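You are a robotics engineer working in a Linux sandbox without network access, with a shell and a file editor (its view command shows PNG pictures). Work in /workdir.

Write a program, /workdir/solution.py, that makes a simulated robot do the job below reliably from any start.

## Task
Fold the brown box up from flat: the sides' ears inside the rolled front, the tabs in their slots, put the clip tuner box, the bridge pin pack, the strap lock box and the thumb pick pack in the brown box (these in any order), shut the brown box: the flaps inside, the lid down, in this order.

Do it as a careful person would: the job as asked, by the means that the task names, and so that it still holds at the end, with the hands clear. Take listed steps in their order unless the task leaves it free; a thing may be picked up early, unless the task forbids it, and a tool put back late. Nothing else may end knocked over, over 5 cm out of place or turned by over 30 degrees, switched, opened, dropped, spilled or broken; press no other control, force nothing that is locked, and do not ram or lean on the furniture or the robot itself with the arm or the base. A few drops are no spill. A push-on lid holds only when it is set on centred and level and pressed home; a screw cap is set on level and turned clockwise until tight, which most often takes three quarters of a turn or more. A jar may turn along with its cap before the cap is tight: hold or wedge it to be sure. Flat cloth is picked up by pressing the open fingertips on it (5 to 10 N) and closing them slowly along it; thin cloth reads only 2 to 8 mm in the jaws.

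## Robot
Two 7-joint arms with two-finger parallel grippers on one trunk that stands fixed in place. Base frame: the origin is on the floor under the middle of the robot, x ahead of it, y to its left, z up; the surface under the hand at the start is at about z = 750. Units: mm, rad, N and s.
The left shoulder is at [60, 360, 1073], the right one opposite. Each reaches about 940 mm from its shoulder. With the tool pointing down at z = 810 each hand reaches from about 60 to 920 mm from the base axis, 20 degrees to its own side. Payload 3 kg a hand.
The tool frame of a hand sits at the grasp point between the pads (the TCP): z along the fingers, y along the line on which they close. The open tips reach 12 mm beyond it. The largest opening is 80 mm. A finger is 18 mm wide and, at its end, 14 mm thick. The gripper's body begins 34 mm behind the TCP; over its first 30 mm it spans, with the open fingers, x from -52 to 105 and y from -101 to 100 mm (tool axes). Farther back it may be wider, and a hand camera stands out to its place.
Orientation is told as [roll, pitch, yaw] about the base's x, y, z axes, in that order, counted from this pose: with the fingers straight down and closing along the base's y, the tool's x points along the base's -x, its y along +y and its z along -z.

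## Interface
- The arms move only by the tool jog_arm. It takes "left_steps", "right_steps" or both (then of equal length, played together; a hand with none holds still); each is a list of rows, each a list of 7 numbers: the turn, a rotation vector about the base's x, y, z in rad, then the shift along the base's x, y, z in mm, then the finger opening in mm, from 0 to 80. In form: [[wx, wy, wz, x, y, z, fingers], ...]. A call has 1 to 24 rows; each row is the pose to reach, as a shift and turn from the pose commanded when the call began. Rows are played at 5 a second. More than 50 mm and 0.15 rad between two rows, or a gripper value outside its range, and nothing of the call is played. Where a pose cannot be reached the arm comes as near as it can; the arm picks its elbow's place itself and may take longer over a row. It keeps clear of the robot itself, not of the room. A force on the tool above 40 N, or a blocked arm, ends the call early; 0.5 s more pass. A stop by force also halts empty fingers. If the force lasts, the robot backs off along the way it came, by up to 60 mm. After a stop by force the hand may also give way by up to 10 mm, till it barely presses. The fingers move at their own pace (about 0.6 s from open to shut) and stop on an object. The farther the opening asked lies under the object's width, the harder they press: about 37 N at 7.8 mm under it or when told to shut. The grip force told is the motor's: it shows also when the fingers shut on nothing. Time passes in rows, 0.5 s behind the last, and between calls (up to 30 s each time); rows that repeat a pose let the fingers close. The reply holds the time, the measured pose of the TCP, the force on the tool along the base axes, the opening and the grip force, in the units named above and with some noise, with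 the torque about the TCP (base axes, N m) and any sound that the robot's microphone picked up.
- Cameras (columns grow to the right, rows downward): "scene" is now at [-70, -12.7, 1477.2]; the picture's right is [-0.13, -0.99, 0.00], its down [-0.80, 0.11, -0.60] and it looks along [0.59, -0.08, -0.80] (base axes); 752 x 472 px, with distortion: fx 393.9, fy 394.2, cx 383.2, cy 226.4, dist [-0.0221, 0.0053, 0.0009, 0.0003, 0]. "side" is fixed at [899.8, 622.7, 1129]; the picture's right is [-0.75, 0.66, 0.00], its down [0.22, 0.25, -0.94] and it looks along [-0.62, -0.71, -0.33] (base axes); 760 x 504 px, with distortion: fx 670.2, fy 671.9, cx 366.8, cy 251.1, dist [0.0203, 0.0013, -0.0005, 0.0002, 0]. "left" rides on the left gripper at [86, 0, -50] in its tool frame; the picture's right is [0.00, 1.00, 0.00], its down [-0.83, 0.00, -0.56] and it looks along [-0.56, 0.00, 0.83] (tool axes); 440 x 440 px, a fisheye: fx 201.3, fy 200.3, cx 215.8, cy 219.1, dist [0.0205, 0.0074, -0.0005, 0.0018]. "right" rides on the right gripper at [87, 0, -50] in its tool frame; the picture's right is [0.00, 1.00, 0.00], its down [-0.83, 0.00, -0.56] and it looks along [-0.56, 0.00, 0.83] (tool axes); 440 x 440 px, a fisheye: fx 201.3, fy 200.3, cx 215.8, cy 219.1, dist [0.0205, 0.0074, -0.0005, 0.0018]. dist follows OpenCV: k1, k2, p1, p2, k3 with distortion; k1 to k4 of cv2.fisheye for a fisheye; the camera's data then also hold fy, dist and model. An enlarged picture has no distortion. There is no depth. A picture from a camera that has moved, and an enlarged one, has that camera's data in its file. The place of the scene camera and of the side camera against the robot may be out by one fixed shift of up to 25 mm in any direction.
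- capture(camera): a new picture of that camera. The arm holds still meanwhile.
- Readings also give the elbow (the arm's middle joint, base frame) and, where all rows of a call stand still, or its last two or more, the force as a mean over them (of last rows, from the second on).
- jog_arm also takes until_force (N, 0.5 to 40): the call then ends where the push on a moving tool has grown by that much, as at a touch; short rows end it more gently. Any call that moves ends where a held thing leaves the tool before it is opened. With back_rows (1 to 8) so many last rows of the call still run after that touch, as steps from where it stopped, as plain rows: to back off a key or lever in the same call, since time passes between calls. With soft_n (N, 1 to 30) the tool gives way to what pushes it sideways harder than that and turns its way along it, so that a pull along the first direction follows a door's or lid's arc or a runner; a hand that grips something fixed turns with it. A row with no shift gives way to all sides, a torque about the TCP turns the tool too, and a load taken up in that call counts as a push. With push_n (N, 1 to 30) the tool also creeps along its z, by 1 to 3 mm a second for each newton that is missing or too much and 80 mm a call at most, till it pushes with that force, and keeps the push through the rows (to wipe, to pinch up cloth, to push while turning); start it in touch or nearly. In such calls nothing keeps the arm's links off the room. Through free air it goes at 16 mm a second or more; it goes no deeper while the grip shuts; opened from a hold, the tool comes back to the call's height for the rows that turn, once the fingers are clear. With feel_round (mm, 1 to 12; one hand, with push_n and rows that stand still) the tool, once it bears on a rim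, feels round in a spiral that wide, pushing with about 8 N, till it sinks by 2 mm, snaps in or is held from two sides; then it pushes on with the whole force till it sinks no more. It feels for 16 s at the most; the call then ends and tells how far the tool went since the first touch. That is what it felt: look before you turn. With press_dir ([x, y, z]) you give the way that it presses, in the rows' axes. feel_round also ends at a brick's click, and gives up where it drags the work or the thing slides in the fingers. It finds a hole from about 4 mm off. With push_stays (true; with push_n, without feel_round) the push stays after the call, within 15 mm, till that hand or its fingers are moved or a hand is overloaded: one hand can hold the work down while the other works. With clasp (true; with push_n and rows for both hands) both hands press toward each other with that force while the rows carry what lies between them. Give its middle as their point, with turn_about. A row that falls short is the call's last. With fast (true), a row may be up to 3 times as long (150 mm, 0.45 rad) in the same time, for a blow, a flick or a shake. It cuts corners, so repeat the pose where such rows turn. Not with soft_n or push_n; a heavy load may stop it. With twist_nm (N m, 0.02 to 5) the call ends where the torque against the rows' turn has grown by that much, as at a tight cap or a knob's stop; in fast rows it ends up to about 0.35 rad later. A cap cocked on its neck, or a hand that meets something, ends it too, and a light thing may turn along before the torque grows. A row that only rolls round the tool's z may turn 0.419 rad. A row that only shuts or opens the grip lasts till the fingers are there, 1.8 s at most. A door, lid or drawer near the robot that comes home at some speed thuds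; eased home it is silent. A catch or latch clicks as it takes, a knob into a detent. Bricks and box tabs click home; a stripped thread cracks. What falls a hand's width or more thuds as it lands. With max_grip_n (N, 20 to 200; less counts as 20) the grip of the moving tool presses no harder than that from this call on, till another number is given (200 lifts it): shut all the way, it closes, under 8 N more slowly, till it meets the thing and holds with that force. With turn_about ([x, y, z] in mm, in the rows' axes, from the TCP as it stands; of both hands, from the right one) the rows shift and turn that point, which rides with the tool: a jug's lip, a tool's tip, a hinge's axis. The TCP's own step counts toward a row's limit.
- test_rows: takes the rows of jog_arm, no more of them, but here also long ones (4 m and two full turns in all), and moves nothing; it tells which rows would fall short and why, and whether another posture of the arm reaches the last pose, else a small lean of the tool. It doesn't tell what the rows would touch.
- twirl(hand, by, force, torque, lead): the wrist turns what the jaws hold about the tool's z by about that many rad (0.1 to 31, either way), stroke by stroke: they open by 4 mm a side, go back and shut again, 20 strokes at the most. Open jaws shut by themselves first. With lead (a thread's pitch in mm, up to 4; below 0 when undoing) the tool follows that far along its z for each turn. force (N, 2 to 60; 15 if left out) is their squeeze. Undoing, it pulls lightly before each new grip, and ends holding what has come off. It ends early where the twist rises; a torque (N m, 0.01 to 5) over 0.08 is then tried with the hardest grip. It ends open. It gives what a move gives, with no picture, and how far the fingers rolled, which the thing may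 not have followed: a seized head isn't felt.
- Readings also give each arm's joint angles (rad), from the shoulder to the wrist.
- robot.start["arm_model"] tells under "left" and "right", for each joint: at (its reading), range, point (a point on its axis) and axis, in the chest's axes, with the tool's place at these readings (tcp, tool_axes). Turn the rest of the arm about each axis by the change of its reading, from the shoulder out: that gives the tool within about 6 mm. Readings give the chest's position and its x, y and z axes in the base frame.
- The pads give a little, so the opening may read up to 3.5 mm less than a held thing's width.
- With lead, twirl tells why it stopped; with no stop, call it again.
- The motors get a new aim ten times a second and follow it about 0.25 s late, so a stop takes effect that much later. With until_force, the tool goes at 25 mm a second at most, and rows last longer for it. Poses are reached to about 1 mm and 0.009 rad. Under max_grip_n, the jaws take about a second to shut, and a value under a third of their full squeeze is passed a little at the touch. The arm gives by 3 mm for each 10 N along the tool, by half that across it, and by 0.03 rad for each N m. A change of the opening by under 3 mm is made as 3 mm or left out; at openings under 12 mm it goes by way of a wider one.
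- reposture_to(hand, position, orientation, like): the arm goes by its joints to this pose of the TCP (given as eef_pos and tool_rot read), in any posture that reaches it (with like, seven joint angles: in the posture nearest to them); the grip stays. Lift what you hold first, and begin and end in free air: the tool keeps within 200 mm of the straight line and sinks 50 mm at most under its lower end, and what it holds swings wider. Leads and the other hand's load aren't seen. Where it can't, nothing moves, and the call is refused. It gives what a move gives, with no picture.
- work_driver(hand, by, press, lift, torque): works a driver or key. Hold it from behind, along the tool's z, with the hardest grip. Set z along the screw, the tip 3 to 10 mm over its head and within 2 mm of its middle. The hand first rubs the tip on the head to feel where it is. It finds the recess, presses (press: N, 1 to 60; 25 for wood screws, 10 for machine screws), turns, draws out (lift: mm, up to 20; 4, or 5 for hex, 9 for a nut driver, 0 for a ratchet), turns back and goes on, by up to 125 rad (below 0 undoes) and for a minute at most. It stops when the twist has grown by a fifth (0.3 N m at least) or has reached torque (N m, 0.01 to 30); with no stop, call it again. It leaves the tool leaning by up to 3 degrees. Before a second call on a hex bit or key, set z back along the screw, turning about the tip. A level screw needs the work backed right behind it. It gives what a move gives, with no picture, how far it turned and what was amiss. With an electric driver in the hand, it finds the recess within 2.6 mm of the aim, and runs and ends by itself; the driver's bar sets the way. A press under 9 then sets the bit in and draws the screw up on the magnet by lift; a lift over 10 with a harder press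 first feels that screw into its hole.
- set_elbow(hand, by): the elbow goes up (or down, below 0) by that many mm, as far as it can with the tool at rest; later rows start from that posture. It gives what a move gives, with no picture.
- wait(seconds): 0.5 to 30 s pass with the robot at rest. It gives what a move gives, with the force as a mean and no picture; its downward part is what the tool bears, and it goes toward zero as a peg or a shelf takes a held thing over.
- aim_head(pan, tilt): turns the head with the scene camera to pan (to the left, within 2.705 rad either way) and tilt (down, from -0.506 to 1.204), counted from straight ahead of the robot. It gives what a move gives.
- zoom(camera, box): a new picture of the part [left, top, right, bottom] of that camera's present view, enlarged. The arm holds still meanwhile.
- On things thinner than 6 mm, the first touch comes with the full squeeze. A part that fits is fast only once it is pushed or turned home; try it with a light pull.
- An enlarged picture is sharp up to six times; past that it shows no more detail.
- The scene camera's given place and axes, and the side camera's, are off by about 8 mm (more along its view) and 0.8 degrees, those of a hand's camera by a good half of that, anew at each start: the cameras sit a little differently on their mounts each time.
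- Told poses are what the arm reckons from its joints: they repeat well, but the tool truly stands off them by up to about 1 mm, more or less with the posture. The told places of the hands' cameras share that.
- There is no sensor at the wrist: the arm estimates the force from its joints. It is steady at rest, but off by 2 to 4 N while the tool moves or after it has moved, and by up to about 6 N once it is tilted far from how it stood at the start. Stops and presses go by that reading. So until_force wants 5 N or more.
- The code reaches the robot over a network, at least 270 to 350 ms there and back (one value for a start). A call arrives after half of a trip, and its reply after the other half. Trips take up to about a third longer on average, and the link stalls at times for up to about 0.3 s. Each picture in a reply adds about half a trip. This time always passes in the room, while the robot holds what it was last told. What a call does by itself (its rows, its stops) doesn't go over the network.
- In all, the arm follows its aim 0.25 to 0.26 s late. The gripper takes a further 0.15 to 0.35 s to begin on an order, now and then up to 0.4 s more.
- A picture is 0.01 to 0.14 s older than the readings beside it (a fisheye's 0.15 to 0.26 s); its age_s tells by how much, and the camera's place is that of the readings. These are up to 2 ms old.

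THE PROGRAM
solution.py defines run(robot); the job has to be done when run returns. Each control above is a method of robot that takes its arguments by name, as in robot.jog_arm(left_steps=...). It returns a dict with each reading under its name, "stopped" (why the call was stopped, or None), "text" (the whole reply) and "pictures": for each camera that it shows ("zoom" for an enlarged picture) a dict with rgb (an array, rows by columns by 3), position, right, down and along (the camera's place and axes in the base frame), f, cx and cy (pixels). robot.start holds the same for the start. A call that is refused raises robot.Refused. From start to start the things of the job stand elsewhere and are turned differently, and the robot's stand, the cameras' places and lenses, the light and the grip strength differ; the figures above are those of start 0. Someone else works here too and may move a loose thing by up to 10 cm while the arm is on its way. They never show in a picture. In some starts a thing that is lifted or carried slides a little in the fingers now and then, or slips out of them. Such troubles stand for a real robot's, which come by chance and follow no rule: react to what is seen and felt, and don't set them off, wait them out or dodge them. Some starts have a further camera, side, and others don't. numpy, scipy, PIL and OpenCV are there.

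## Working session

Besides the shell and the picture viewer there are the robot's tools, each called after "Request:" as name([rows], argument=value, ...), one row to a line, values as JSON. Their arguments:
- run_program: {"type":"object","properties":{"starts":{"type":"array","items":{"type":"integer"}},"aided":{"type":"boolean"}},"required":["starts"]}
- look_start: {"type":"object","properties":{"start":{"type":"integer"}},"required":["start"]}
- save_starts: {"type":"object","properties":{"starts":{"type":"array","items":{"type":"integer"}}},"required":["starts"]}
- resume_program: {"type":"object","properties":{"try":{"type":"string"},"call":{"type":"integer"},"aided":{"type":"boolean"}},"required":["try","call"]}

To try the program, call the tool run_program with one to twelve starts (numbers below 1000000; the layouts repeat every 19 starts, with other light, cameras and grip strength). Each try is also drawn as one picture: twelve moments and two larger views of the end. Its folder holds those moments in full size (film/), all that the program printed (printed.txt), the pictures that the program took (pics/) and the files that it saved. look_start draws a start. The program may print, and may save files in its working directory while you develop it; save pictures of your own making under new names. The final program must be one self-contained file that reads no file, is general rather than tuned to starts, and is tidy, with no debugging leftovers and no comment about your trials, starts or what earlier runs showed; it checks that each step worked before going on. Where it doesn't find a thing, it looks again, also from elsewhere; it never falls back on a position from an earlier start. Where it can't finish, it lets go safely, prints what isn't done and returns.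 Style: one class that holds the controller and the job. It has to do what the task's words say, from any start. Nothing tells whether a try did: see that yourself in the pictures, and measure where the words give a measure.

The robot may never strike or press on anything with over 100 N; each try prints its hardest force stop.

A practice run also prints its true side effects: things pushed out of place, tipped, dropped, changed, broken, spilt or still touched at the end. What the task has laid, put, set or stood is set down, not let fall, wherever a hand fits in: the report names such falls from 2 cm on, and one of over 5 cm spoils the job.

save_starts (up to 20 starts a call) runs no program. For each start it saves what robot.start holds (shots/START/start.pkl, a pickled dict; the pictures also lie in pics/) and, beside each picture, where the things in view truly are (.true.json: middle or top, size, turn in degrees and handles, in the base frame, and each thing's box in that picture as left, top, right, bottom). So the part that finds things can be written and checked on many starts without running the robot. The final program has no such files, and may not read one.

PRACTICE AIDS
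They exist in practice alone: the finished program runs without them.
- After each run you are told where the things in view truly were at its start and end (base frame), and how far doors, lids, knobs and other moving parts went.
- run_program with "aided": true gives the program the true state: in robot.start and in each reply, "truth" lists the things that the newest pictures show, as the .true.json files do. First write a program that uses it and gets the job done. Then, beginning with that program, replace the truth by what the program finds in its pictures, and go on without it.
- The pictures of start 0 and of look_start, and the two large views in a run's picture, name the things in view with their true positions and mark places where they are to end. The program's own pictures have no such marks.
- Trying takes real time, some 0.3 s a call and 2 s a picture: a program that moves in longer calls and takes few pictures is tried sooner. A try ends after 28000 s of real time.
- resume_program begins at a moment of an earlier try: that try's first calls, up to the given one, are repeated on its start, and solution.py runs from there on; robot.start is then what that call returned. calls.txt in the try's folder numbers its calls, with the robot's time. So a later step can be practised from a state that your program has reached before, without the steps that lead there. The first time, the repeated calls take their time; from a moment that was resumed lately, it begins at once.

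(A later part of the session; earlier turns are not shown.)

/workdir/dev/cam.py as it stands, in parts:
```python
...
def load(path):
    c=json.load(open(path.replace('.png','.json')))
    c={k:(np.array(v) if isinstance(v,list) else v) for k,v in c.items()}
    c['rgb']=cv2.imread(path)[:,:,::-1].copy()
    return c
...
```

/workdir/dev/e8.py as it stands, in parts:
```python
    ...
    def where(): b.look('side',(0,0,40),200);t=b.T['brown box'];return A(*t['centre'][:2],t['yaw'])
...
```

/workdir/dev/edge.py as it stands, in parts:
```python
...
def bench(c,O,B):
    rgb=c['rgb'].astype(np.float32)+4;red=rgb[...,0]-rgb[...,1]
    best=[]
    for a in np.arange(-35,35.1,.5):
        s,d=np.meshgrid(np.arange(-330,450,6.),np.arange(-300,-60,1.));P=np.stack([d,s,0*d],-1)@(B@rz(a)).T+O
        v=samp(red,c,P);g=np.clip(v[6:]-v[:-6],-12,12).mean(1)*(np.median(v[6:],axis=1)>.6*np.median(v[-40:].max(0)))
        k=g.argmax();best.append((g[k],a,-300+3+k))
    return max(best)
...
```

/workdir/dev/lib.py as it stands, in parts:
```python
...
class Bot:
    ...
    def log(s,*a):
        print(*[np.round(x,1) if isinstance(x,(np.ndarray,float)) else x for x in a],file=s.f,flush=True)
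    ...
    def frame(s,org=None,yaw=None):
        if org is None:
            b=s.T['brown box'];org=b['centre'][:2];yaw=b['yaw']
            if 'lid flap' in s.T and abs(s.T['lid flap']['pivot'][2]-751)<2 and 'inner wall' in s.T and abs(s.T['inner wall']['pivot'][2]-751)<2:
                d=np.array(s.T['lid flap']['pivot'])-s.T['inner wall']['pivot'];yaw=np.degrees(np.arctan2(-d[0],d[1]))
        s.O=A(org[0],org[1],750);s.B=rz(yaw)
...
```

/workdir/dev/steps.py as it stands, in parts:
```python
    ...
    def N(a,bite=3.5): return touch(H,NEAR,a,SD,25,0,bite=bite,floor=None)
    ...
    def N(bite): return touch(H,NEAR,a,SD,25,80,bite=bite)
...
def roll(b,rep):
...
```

View /tmp/v.png

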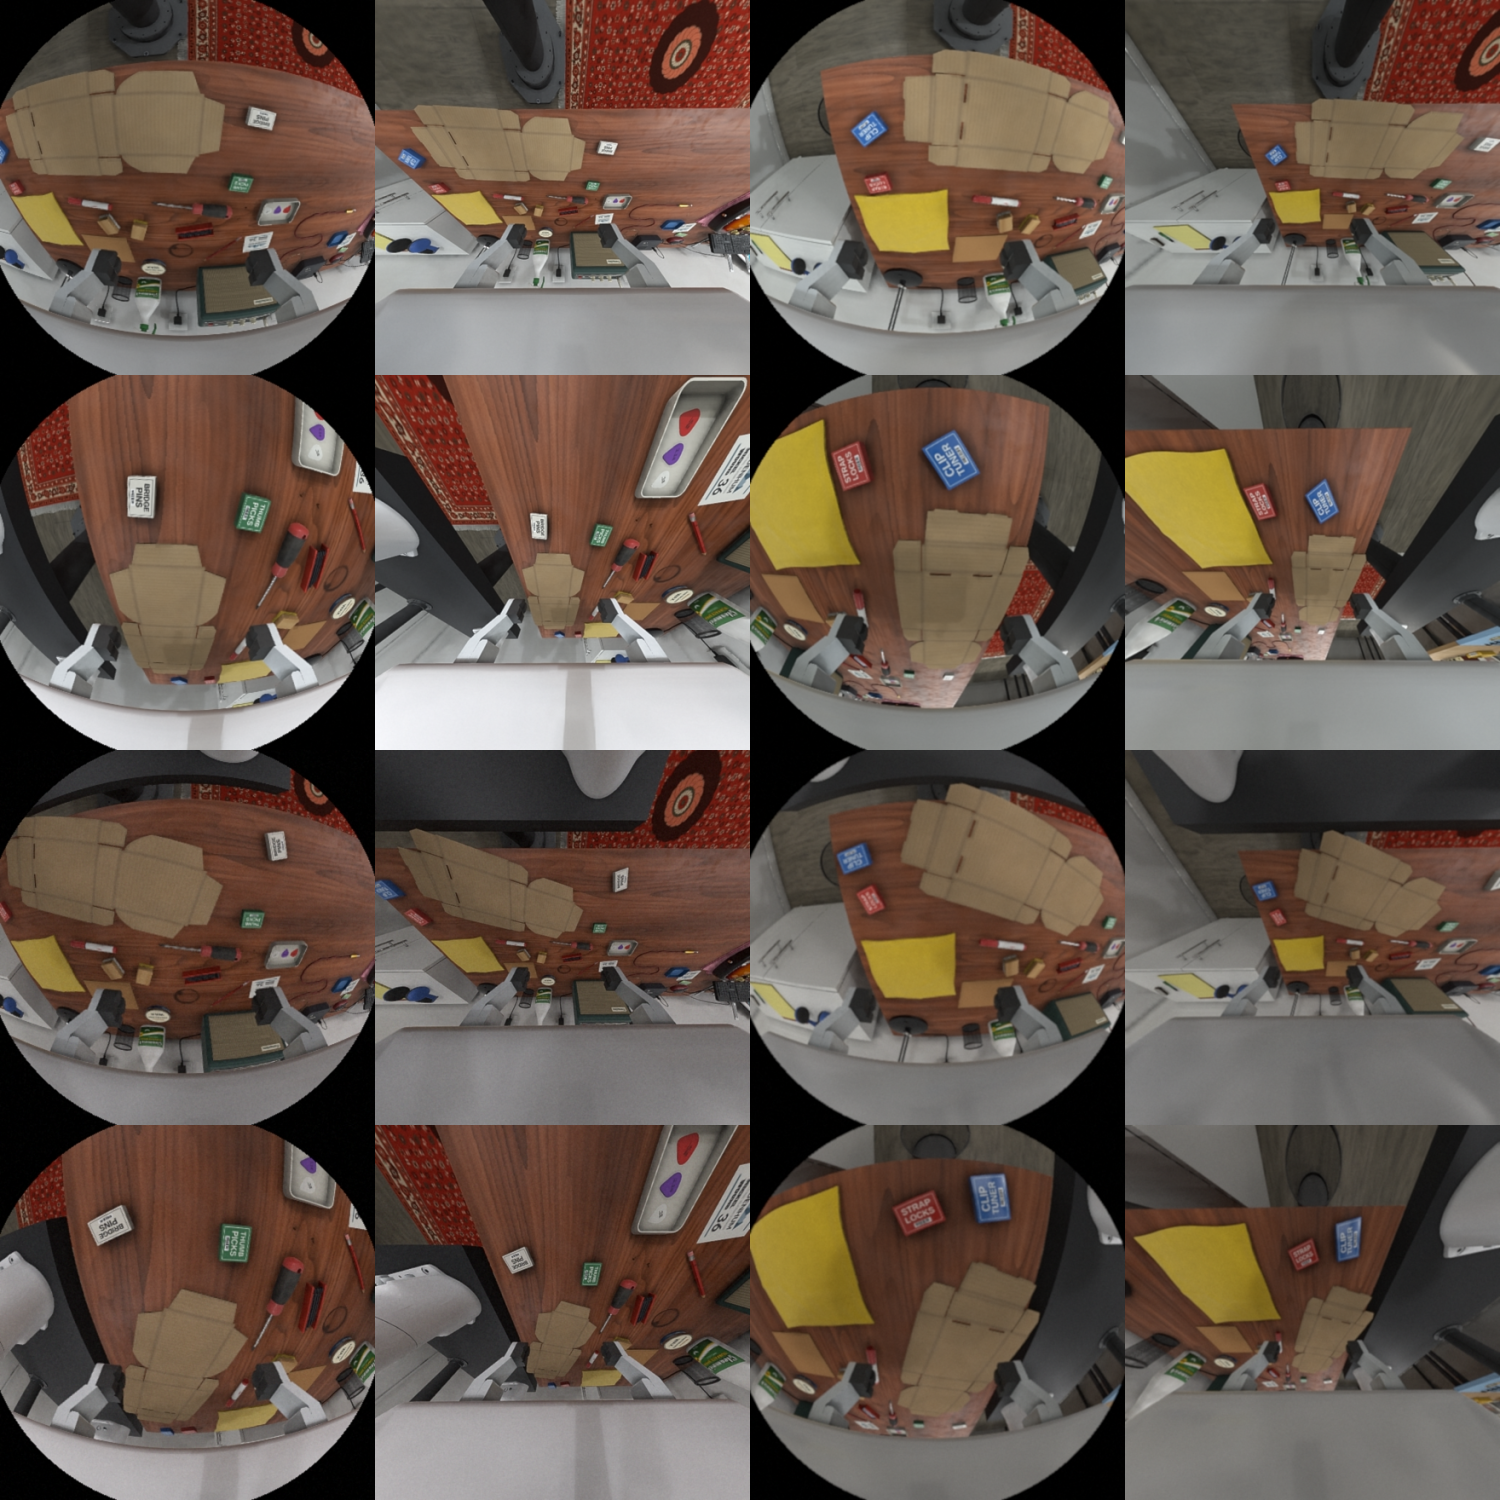

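```bash
mkdir -p /workdir/fin; cd /workdir/fin; cat > geo.py <<'E'
"""Folds a mailer box up from flat, packs four small goods into it and shuts it.

Box frame: origin under the middle of the box's floor, +y toward the lid, +x away from
the robot ("far"), z up from the bench.  Lengths are in mm, angles in degrees.
A pose is (position of the TCP, tool axes, finger opening).
"""
import cv2
import numpy as np
from scipy.spatial.transform import Rotation

LEFT, RIGHT = HANDS = ('left', 'right')
FAR, BACK, NEAR, FRONT = 0, 90, 180, -90        # bearings in the box frame
DOWN = np.diag([-1., 1., -1.])                  # tool axes with the fingers straight down
UP = np.array([0., 0., 1.])

# The blank: hinge lines, panel depths and half the thickness of the board.
SIDE_X, WING_X, EAR_Y = 68.6, 64.5, 88.2
FRONT_Y, TOP_Y, INNER_Y, BACK_Y, LID_Y, FLAP_Y = -91.7, -141.6, -148.5, 91.7, 141.6, 314.5
SIDE_D, WING_D, HALF = 49.4, 40.5, 1.4


def mirrored(half):
    return half + [(-x, y) for x, y in half[::-1]]


# name: (parent, point on the hinge, hinge axis, outline when flat)
PANELS = {
    'floor': (None, (0, 0), (1, 0), mirrored([(SIDE_X, FRONT_Y), (SIDE_X, BACK_Y)])),
    'front': ('floor', (0, FRONT_Y), (-1, 0), mirrored([(69, TOP_Y), (69, FRONT_Y)])),
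    'top': ('front', (0, TOP_Y), (-1, 0), mirrored([(67, INNER_Y), (67, TOP_Y)])),
    'inner': ('top', (0, INNER_Y), (-1, 0), mirrored(
        [(20, -197), (22, -200.5), (53, -200.5), (55, -197), (63, -197), (66, INNER_Y)])),
    'back': ('floor', (0, BACK_Y), (1, 0), mirrored([(68, BACK_Y), (68, LID_Y)])),
    'lid': ('back', (0, LID_Y), (1, 0), mirrored([(WING_X, LID_Y), (WING_X, FLAP_Y)])),
    'flap': ('lid', (0, FLAP_Y), (1, 0), mirrored([(59, FLAP_Y), (47.5, 356)])),
}
for name, g in (('far', 1), ('near', -1)):
    PANELS[name + ' side'] = ('floor', (g * SIDE_X, 0), (0, -g), [
        (g * x, y) for x, y in ((SIDE_X, -88), (118, -88), (118, 88), (SIDE_X, 88))])
    PANELS[name + ' wing'] = ('lid', (g * WING_X, 0), (0, -g), [
        (g * x, y) for x, y in ((WING_X, 147.6), (73, 149.6), (82, 155.6), (89, 164.6), (97, 178.6),
                                (105, 193.6), (105, 291), (WING_X, 307.5))])
    for end, f, tip in ((' front ear', -1, 149), (' back ear', 1, 145.5)):
        PANELS[name + end] = (name + ' side', (0, f * EAR_Y), (f, 0), [
            (g * x, f * y) for x, y in ((71.5, EAR_Y), (116.5, EAR_Y), (116.5, tip - 20),
                                        (106.5, tip), (71.5, tip))])


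def vec(*values):
    return np.array(values, float)


def cos_sin(angle):
    return np.cos(np.radians(angle)), np.sin(np.radians(angle))


def rot(rotvec):
    return cv2.Rodrigues(np.asarray(rotvec, float))[0]


def rotvec(matrix):
    return Rotation.from_matrix(matrix).as_rotvec()


def rx(angle):
    return rot((np.radians(angle), 0, 0))


def ry(angle):
    return rot((0, np.radians(angle), 0))


def rz(angle):
    return rot((0, 0, np.radians(angle)))


def project(view, points):
    """Pixels at which a picture shows points of the base frame."""
    x, y, z = np.moveaxis((points - view['position']) @ view['axes'], -1, 0)
    if view.get('model') == 'fisheye':
        r = np.hypot(x, y) + 1e-9
        t = np.arctan2(r, z)
        k = t * np.polyval([*view['dist'][::-1], 1], t * t) / r
        u, v = x * k, y * k
    else:
        u, v = x / np.maximum(z, 1), y / np.maximum(z, 1)
        if view.get('model') == 'radial':
            k1, k2, p1, p2, k3 = view['dist']
            r2 = np.minimum(u * u + v * v, 4)
            k = 1 + r2 * (k1 + r2 * (k2 + r2 * k3))
            u, v = (u * k + 2 * p1 * u * v + p2 * (r2 + 2 * u * u),
                    v * k + p1 * (r2 + 2 * v * v) + 2 * p2 * u * v)
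    return np.stack([view['cx'] + view['f'] * u, view['cy'] + view.get('fy', view['f']) * v], -1)


def sample(image, pixels, outside=0):
    pixels = np.atleast_3d(pixels[None] if pixels.ndim == 2 else pixels).astype(np.float32)
    return cv2.remap(image, pixels, None, cv2.INTER_LINEAR, borderValue=(outside,) * 4)


def chroma(rgb):
    """Log ratios red/green and green/blue, which shade leaves nearly unchanged."""
    logs = np.log(cv2.GaussianBlur(rgb.astype(np.float32), (0, 0), 0.7) + 3)
    return logs[..., :2] - logs[..., 1:]


def panel_frames(angles):
    """For each panel the turn and shift that take it from flat to its place in the box frame."""
    frames = {None: (np.eye(3), np.zeros(3))}
    for name, (parent, point, axis, _) in PANELS.items():
        turn = rot(np.radians(angles.get(name, 0)) * vec(*axis, 0))
        axes, shift = frames[parent]
        point = vec(*point, HALF)
        frames[name] = axes @ turn, shift + axes @ (point - turn @ point)
    return frames


def rim_points(outline, step=6):
    """Points along an outline, with the direction of its edge and the outward one at each."""
    corners = np.array([(x, y, HALF) for x, y in outline])
    way = np.sign(cv2.contourArea(corners[:, :2].astype(np.float32), True))
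    rows = []
    for a, b in zip(corners, np.roll(corners, -1, 0)):
        length = np.linalg.norm(b - a)
        along, count = (b - a) / length, max(1, round(length / step))
        rows += [(a + (b - a) * (i + .5) / count, along, way * np.cross(along, UP)) for i in range(count)]
    return np.array(rows)


RIMS = {name: rim_points(panel[3]) for name, panel in PANELS.items()}
E
cat > t1.py <<'E'
import pickle,sys
from geo import *
def mkview(p):
    v={k:p[k] for k in p if k in('rgb','f','fy','cx','cy','model','dist')};v['position']=np.array(p['position'],float);v['axes']=np.array([p['right'],p['down'],p['along']],float).T;return v
if __name__=='__main__':
  for s in (1,5,6,16):
    D,T0,T=pickle.load(open(f'/workdir/runs/060_start{s}/data.pkl','rb'));b=T0['brown box'];B=rz(b['yaw']);O=vec(*b['centre'][:2],750)
    for c,box,p,m in D:
        if box and c!='scene': continue
        v=mkview(p);ch=chroma(v['rgb']);f=lambda P:np.round(np.median(sample(ch,project(v,np.array(P,float)@B.T+O))[0],0),2)
        g=[(x,y,3) for x in range(-50,51,10) for y in range(-60,300,20)];t=[(x,y,0) for x in range(130,160,5) for y in range(-100,200,20)]
        it=[f([B.T@(vec(*T[k]['centre'])-O)+(x,y,8) for x in range(-15,16,3) for y in range(-15,16,3)]) for k in('clip tuner box','strap lock box','bridge pin pack','thumb pick pack')]
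        print(s,c,f(g),f(t),*it)
E
python3 t1.py
```

```text
1 scene [0.08 0.23] [0.38 0.25] [-0.39 -0.38] [0.7  0.03] [-0.06 -0.  ] [-0.33  0.14]
1 left [0.15 0.26] [0.45 0.3 ] [-0.25 -0.29] [0.64 0.05] [-0.01  0.03] [-0.26  0.16]
1 right [0.14 0.27] [0.44 0.29] [-0.22 -0.24] [0.45 0.05] [0. 0.] [-0.18  0.13]
1 left [0.15 0.26] [0.39 0.23] [-0.3  -0.39] [0.79 0.09] [-0.01  0.03] [-0.26  0.16]
1 right [0.14 0.27] [0.38 0.23] [-0.21 -0.24] [0.44 0.05] [-0.    0.01] [-0.13  0.1 ]
1 scene [0.08 0.23] [0.37 0.25] [-0.38 -0.39] [0.65 0.02] [-0.07  0.  ] [-0.32  0.14]
5 scene [0.21 0.29] [0.49 0.31] [-0.12 -0.24] [0.69 0.08] [0.05 0.06] [-0.23  0.23]
5 left [0.19 0.27] [0.49 0.32] [0. 0.] [0.5  0.04] [0.03 0.03] [-0.21  0.16]
5 right [0.18 0.27] [0.47 0.31] [-0.18 -0.23] [0.5  0.07] [0. 0.] [-0.13  0.13]
5 left [0.19 0.27] [0.42 0.25] [-0.16 -0.27] [0.62 0.04] [0.03 0.04] [-0.24  0.18]
5 right [0.18 0.27] [0.44 0.27] [-0.12 -0.19] [0.49 0.07] [0.07 0.04] [-0.06  0.1 ]
5 scene [0.21 0.29] [0.48 0.32] [-0.11 -0.2 ] [0.68 0.09] [0.05 0.06] [-0.2   0.23]
6 scene [0.19 0.34] [0.5  0.37] [-0.2  -0.23] [0.69 0.13] [0.04 0.09] [-0.23  0.25]
6 left [0.24 0.37] [0.54 0.41] [0. 0.] [0.57 0.15] [0.08 0.13] [-0.14  0.25]
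6 right [0.24 0.36] [0.54 0.38] [-0.08 -0.13] [0.55 0.15] [0.1  0.11] [-0.05  0.21]
6 left [0.24 0.37] [0.5  0.37] [-0.06 -0.09] [0.43 0.14] [0.08 0.13] [-0.12  0.25]
6 right [0.24 0.36] [0.45 0.27] [-0.08 -0.14] [0.54 0.15] [0.1  0.11] [0.07 0.16]
6 scene [0.2  0.34] [0.5  0.37] [-0.18 -0.19] [0.62 0.13] [0.04 0.09] [-0.23  0.24]
16 scene [0.15 0.26] [0.42 0.26] [-0.19 -0.26] [0.73 0.11] [0.   0.03] [-0.25  0.18]
16 left [0.17 0.29] [0.47 0.34] [0. 0.] [0. 0.] [0.01 0.06] [-0.24  0.19]
16 right [0.14 0.28] [0.44 0.31] [-0.21 -0.21] [0.47 0.08] [-0.01  0.02] [-0.23  0.17]
16 left [0.17 0.29] [0.45 0.3 ] [-0.25 -0.33] [0.53 0.08] [0.01 0.06] [-0.26  0.2 ]
16 right [0.14 0.28] [0.37 0.23] [-0.19 -0.2 ] [0.44 0.07] [-0.01  0.02] [-0.11  0.07]
16 scene [0.15 0.26] [0.37 0.27] [-0.17 -0.23] [0.69 0.09] [0.01 0.03] [-0.24  0.18]
```

```bash
cd /workdir/fin; cat > fit.py <<'E'
from geo import *


def moved(view, error):
    """The view with its camera shifted (mm) and turned (degrees) in its own axes."""
    return {**view, 'position': view['position'] + view['axes'] @ error[:3],
            'axes': view['axes'] @ rot(np.radians(error[3:]))}


def placed(box, points):
    """Points of the box frame in the base frame."""
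    return points @ rz(box['yaw']).T + (box['x'], box['y'], box['z'])


def box_rims(box):
    """Rim points of all panels in the base frame: place, along, outward, panel normal."""
    frames, rows = panel_frames(box), []
    for name, rim in RIMS.items():
        axes, shift = frames[name]
        rows.append(np.concatenate([rim, np.broadcast_to(UP, (len(rim), 1, 3))], 1) @ axes.T)
        rows[-1][:, 0] += shift
    rows = np.concatenate(rows) @ rz(box['yaw']).T
    rows[:, 0] += (box['x'], box['y'], box['z'])
    return rows


def box_mask(view, box):
    """Where the picture would show the box."""
    mask = np.zeros(view['rgb'].shape[:2], np.uint8)
    frames = panel_frames(box)
    for name, (axes, shift) in frames.items():
        if name:
            pixels = project(view, placed(box, DENSE[name] @ axes.T + shift))
            cv2.fillPoly(mask, [np.clip(pixels * 16, -3e4, 3e4).astype(np.int32)], 1, shift=4)
    return mask


def dense(outline):
    corners = np.array([(x, y, HALF) for x, y in outline])
    return np.concatenate([np.linspace(a, b, 1 + int(np.linalg.norm(b - a) / 25), endpoint=False)
                           for a, b in zip(corners, np.roll(corners, -1, 0))])


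DENSE = {name: dense(panel[3]) for name, panel in PANELS.items()}


def card_map(view, colour):
    """1 where the picture has the board's colour, 0 where it has another."""
    return np.clip(1.2 - np.linalg.norm(view['chroma'] - colour, axis=-1) / .21, 0, 1).astype(np.float32)


def match_edges(view, box, reach):
    """Pairs the box's outline with edges of the board's colour within reach mm of it."""
    rims = box_rims(box)
    place, along, outward, normal = np.moveaxis(rims, 1, 0)
    mask = box_mask(view, box).astype(np.float32)
    pixels = project(view, place)
    tangent = project(view, place + along) - pixels
    across = tangent[:, ::-1] * (1, -1) / (np.linalg.norm(tangent, axis=1, keepdims=True) + 1e-9)
    covered = [sample(mask, pixels + k * across, 1)[0] for k in (2.5, -2.5)]
    across *= np.where(covered[0] < covered[1], 1, -1)[:, None]
    face = np.sign(np.sum((project(view, place + normal) - pixels) * across, 1)) * HALF
    index = np.flatnonzero((np.minimum(*covered) < .05) & (np.maximum(*covered) > .9))
    if not len(index):
        return index, face[index], pixels[index], across[index], np.zeros(0), 0
    pixels = project(view, place + face[:, None] * normal)[index]
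    across = across[index]
    span = np.maximum(1.5, reach * view['f'] / np.linalg.norm(place[index] - view['position'], axis=1))
    steps = np.arange(-np.ceil(span.max()) - 3, np.ceil(span.max()) + 3.1, .5)
    line = pixels[:, None] + steps[:, None] * across[:, None]
    profile = sample(view['card'], line)
    drop = cv2.filter2D(profile, -1, vec(.5, 1, 1, 1, .5, 0, -.5, -1, -1, -1, -.5)[None] / 4)
    free = sample(view['free'], line, 0).min(1) > .99
    best = np.argmax(drop * (1 - .3 * np.abs(steps) / span[:, None]) * (np.abs(steps) <= span[:, None]), 1)
    low, peak, high = (drop[np.arange(len(best)), np.clip(best + k, 0, len(steps) - 1)] for k in (-1, 0, 1))
    offset = steps[best] + np.clip(.25 * (high - low) / np.maximum(2 * peak - low - high, 1e-3), -.5, .5)
    good = free & (peak > .3)
    return (index[good], face[index][good], (pixels + offset[:, None] * across)[good], across[good],
            np.minimum(peak[good], .7) / .7, free.sum())


def fit_box(views, box, free, errors, cameras=(), reaches=(16, 10, 6, 4, 3, 3)):
    """Fits the named values of the box, and the errors of the named cameras, to the views."""
    def unpack(values):
        found = {**box, **dict(zip(free, values))}
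        shifts = {**errors, **dict(zip(cameras, values[len(free):].reshape(-1, 6)))}
        return found, [moved(view, shifts[view['camera']]) for view in views], shifts

    def residuals(values, matches):
        found, seen, _ = unpack(values)
        rims = box_rims(found)
        return np.concatenate([np.sum((project(view, rims[i, 0] + face[:, None] * rims[i, 3]) - at) * across, 1)
                               for view, (i, face, at, across, _, _) in zip(seen, matches)])

    start = np.concatenate([[box.get(name, 0) for name in free], *[errors[name] for name in cameras]])
    prior = np.concatenate([np.full(len(free), 1 / 30), *[1 / CAMERA_ERROR[name] for name in cameras]])
    centre = np.concatenate([start[:len(free)], np.zeros(6 * len(cameras))])
    values = start.astype(float)
    for reach in reaches:
        found, seen, _ = unpack(values)
        matches = [match_edges(view, found, reach) for view in seen]
        base = residuals(values, matches)
        slopes = np.array([residuals(values + .1 * unit, matches) - base for unit in np.eye(len(values))]).T / .1
        strength, step = np.concatenate([match[4] for match in matches]), np.zeros(len(values))
        for scale in (reach / 2, reach / 3, reach / 4, reach / 4):
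            weight = strength / (1 + ((base + slopes @ step) / scale) ** 2) ** 2 / 4
            normal = slopes.T * weight @ slopes + np.diag(prior ** 2)
            step = -np.linalg.solve(normal, slopes.T * weight @ base + prior ** 2 * (values - centre))
        values = values + step
    found, _, shifts = unpack(values)
    agreement = np.sum(np.abs(base + slopes @ step) < 1.2) / max(40, sum(match[5] for match in matches))
    return found, shifts, agreement, np.sqrt(np.diag(np.linalg.inv(normal)))


CAMERA_ERROR = {'scene': vec(16, 16, 18, .8, .8, .8), LEFT: vec(4, 4, 5, .5, .5, .5), RIGHT: vec(4, 4, 5, .5, .5, .5)}


def make_view(camera, picture):
    view = {key: picture[key] for key in ('rgb', 'f', 'fy', 'cx', 'cy', 'model', 'dist') if key in picture}
    view.update(camera=camera, position=vec(*picture['position']), chroma=chroma(picture['rgb']),
                axes=np.array([picture['right'], picture['down'], picture['along']], float).T)
    height, width = picture['rgb'].shape[:2]
    free = np.ones((height, width), np.float32)
    if camera in HANDS:
        rows, columns = np.mgrid[:height, :width]
        free[np.hypot(columns - view['cx'], rows - view['cy']) > .475 * width] = 0
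    view['free'] = free
    return view


def learn_colour(view, box):
    inside = cv2.erode(box_mask(view, box), np.ones((5, 5))) * view['free'] > 0
    colours = view['chroma'][inside]
    colours = colours[np.linalg.norm(colours - (.17, .29), axis=1) < .18]
    colour = np.median(colours, 0) if len(colours) > 200 else vec(.17, .29)
    view['card'] = card_map(view, colour)
E
cat > t2.py <<'E'
import pickle,sys,time
from fit import *
def overlay(v,box,err,k=2):
    v=moved(v,err[v['camera']]);im=cv2.resize(v['rgb'][:,:,::-1],None,fx=k,fy=k,interpolation=cv2.INTER_CUBIC)
    i,face,at,ac,w,n=match_edges(v,box,3);r=box_rims(box);p=project(v,r[i,0]+face[:,None]*r[i,3])
    for a,b in zip(at,p): cv2.circle(im,tuple(np.round((b+.5)*k-.5).astype(int)),1,(0,255,0) if np.linalg.norm(a-b)<1.2 else (255,0,255),-1)
    return im
if __name__=='__main__':
  R=[]
  for s in (1,5,6,16):
    D,T0,T=pickle.load(open(f'/workdir/runs/060_start{s}/data.pkl','rb'));b=T0['brown box'];d=np.subtract(T['lid flap']['pivot'],T['inner wall']['pivot']);yaw=np.degrees(np.arctan2(-d[0],d[1]))
    box=dict(x=b['centre'][0]+3,y=b['centre'][1]-4,z=750,yaw=b['yaw']+1);V=[make_view(c,p) for c,bx,p,m in D[:-1] if not bx or c=='scene']
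    for v in V: learn_colour(v,box)
    E={c:np.zeros(6) for c in CAMERA_ERROR};t=time.time()
    f,E,q,sd=fit_box(V,box,['x','y','yaw'],E,list(E),(30,20,12,8,5,3,3))
    print(s,np.round([f['x']-b['centre'][0],f['y']-b['centre'][1],f['yaw']-yaw],2),round(q,2),np.round(sd[:3],2),round(time.time()-t,1))
    for c in E: print('   ',c,np.round(E[c],2))
    for v in V:
        v=moved(v,E[v['camera']]);i,face,at,ac,w,n=match_edges(v,f,5);r=box_rims(f);P=r[i,0]+face[:,None]*r[i,3];p=project(v,P)
        k=np.sum((project(v,P+r[i,2])-p)*ac,1);R+=[(ii,e/kk) for ii,e,kk in zip(i,np.sum((at-p)*ac,1),k) if kk>.4]
    if s==5: cv2.imwrite('/tmp/v.png',np.vstack([np.hstack([overlay(V[1],f,E)[:600],overlay(V[4],f,E)[200:800]]),np.hstack([cv2.cvtColor(cv2.resize((V[k]['card']*255).astype(np.uint8),None,fx=2,fy=2),8)[a:a+600] for k,a in((1,0),(4,200))])]))
  R=np.array(R);P=np.concatenate(list(RIMS.values()));N=sum([[n]*len(r) for n,r in RIMS.items()],[]);G={}
  for i,e in R: i=int(i);G.setdefault((N[i],*np.round(P[i,2,:2],2)),[]).append(e)
  for k in sorted(G):
    if len(G[k])>12: print(k[0],np.array(k[1:]),len(G[k]),round(np.median(G[k]),1),end=' | ')
E
python3 t2.py
```

```text
1 [0.54 0.89 0.11] 0.97 [0.51 0.41 0.11] 0.9
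    scene [ -1.62 -12.29  -1.68  -1.19  -0.35   0.65]
    left [ 1.05 -7.23  8.44  0.24  0.01  0.33]
    right [ 0.88 -0.73 11.59 -0.19  0.02 -0.14]
5 [0.92 1.16 0.27] 0.9 [0.62 0.48 0.13] 0.9
    scene [ 6.95  2.18 -0.43 -0.77 -0.34  0.37]
    left [-1.16  0.05  8.76  0.42  0.22  0.05]
    right [ 0.31 -2.21  0.39 -0.21  0.13  0.33]
6 [-0.27  0.35 -0.03] 0.84 [0.55 0.56 0.13] 1.2
    scene [-7.68  5.18 -4.55 -0.04  0.2   0.51]
    left [-0.91  0.72  6.97 -0.01  0.16  0.25]
    right [ 1.19 -0.11 -3.96 -0.24 -0.    0.  ]
16 [ 2.39  0.01 -0.1 ] 0.91 [0.57 0.48 0.13] 1.2
    scene [  0.56   7.12 -19.23  -0.46  -0.36   0.6 ]
    left [ 1.24 -5.51  3.53  0.25  0.44 -0.26]
    right [ 1.34  0.39  8.71 -0.12 -0.02 -0.01]
far back ear [0. 1.] 42 -0.1 | far back ear [0.89 0.45] 42 0.0 | far back ear [1. 0.] 90 -0.0 | far front ear [-0. -1.] 72 -0.1 | far front ear [ 0.89 -0.45] 44 -0.3 | far front ear [ 1. -0.] 77 -0.3 | far side [1. 0.] 371 0.4 | far wing [0.38 0.93] 77 0.3 | far wing [ 0.55 -0.83] 16 0.1 | far wing [ 0.79 -0.61] 26 0.7 | far wing [ 0.87 -0.5 ] 42 1.4 | far wing [ 0.88 -0.47] 42 1.4 | far wing [1. 0.] 203 0.7 | flap [-0.96  0.27] 77 0.6 | flap [0. 1.] 169 -0.1 | flap [0.96 0.27] 77 0.1 | inner [-1.   -0.06] 96 -0.2 | inner [-0.87 -0.5 ] 23 0.0 | inner [ 0. -1.] 227 0.0 | inner [ 0.87 -0.5 ] 24 -0.1 | inner [ 1.   -0.06] 95 -0.1 | lid [-1.  0.] 19 0.7 | lid [0. 1.] 22 0.7 | lid [1. 0.] 17 0.1 | near back ear [-1. -0.] 72 0.2 | near back ear [-0.89  0.45] 51 0.1 | near back ear [-0.  1.] 44 0.2 | near front ear [-1.  0.] 77 -0.0 | near front ear [-0.89 -0.45] 48 0.3 | near front ear [ 0. -1.] 72 0.3 | near side [-1. -0.] 361 0.3 | near wing [-1. -0.] 171 0.8 | near wing [-0.88 -0.47] 30 0.5 | near wing [-0.87 -0.5 ] 36 0.4 | near wing [-0.79 -0.61] 25 -0.2 | near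 wing [-0.55 -0.83] 15 -0.3 | near wing [-0.38  0.93] 75 0.8 | 
```

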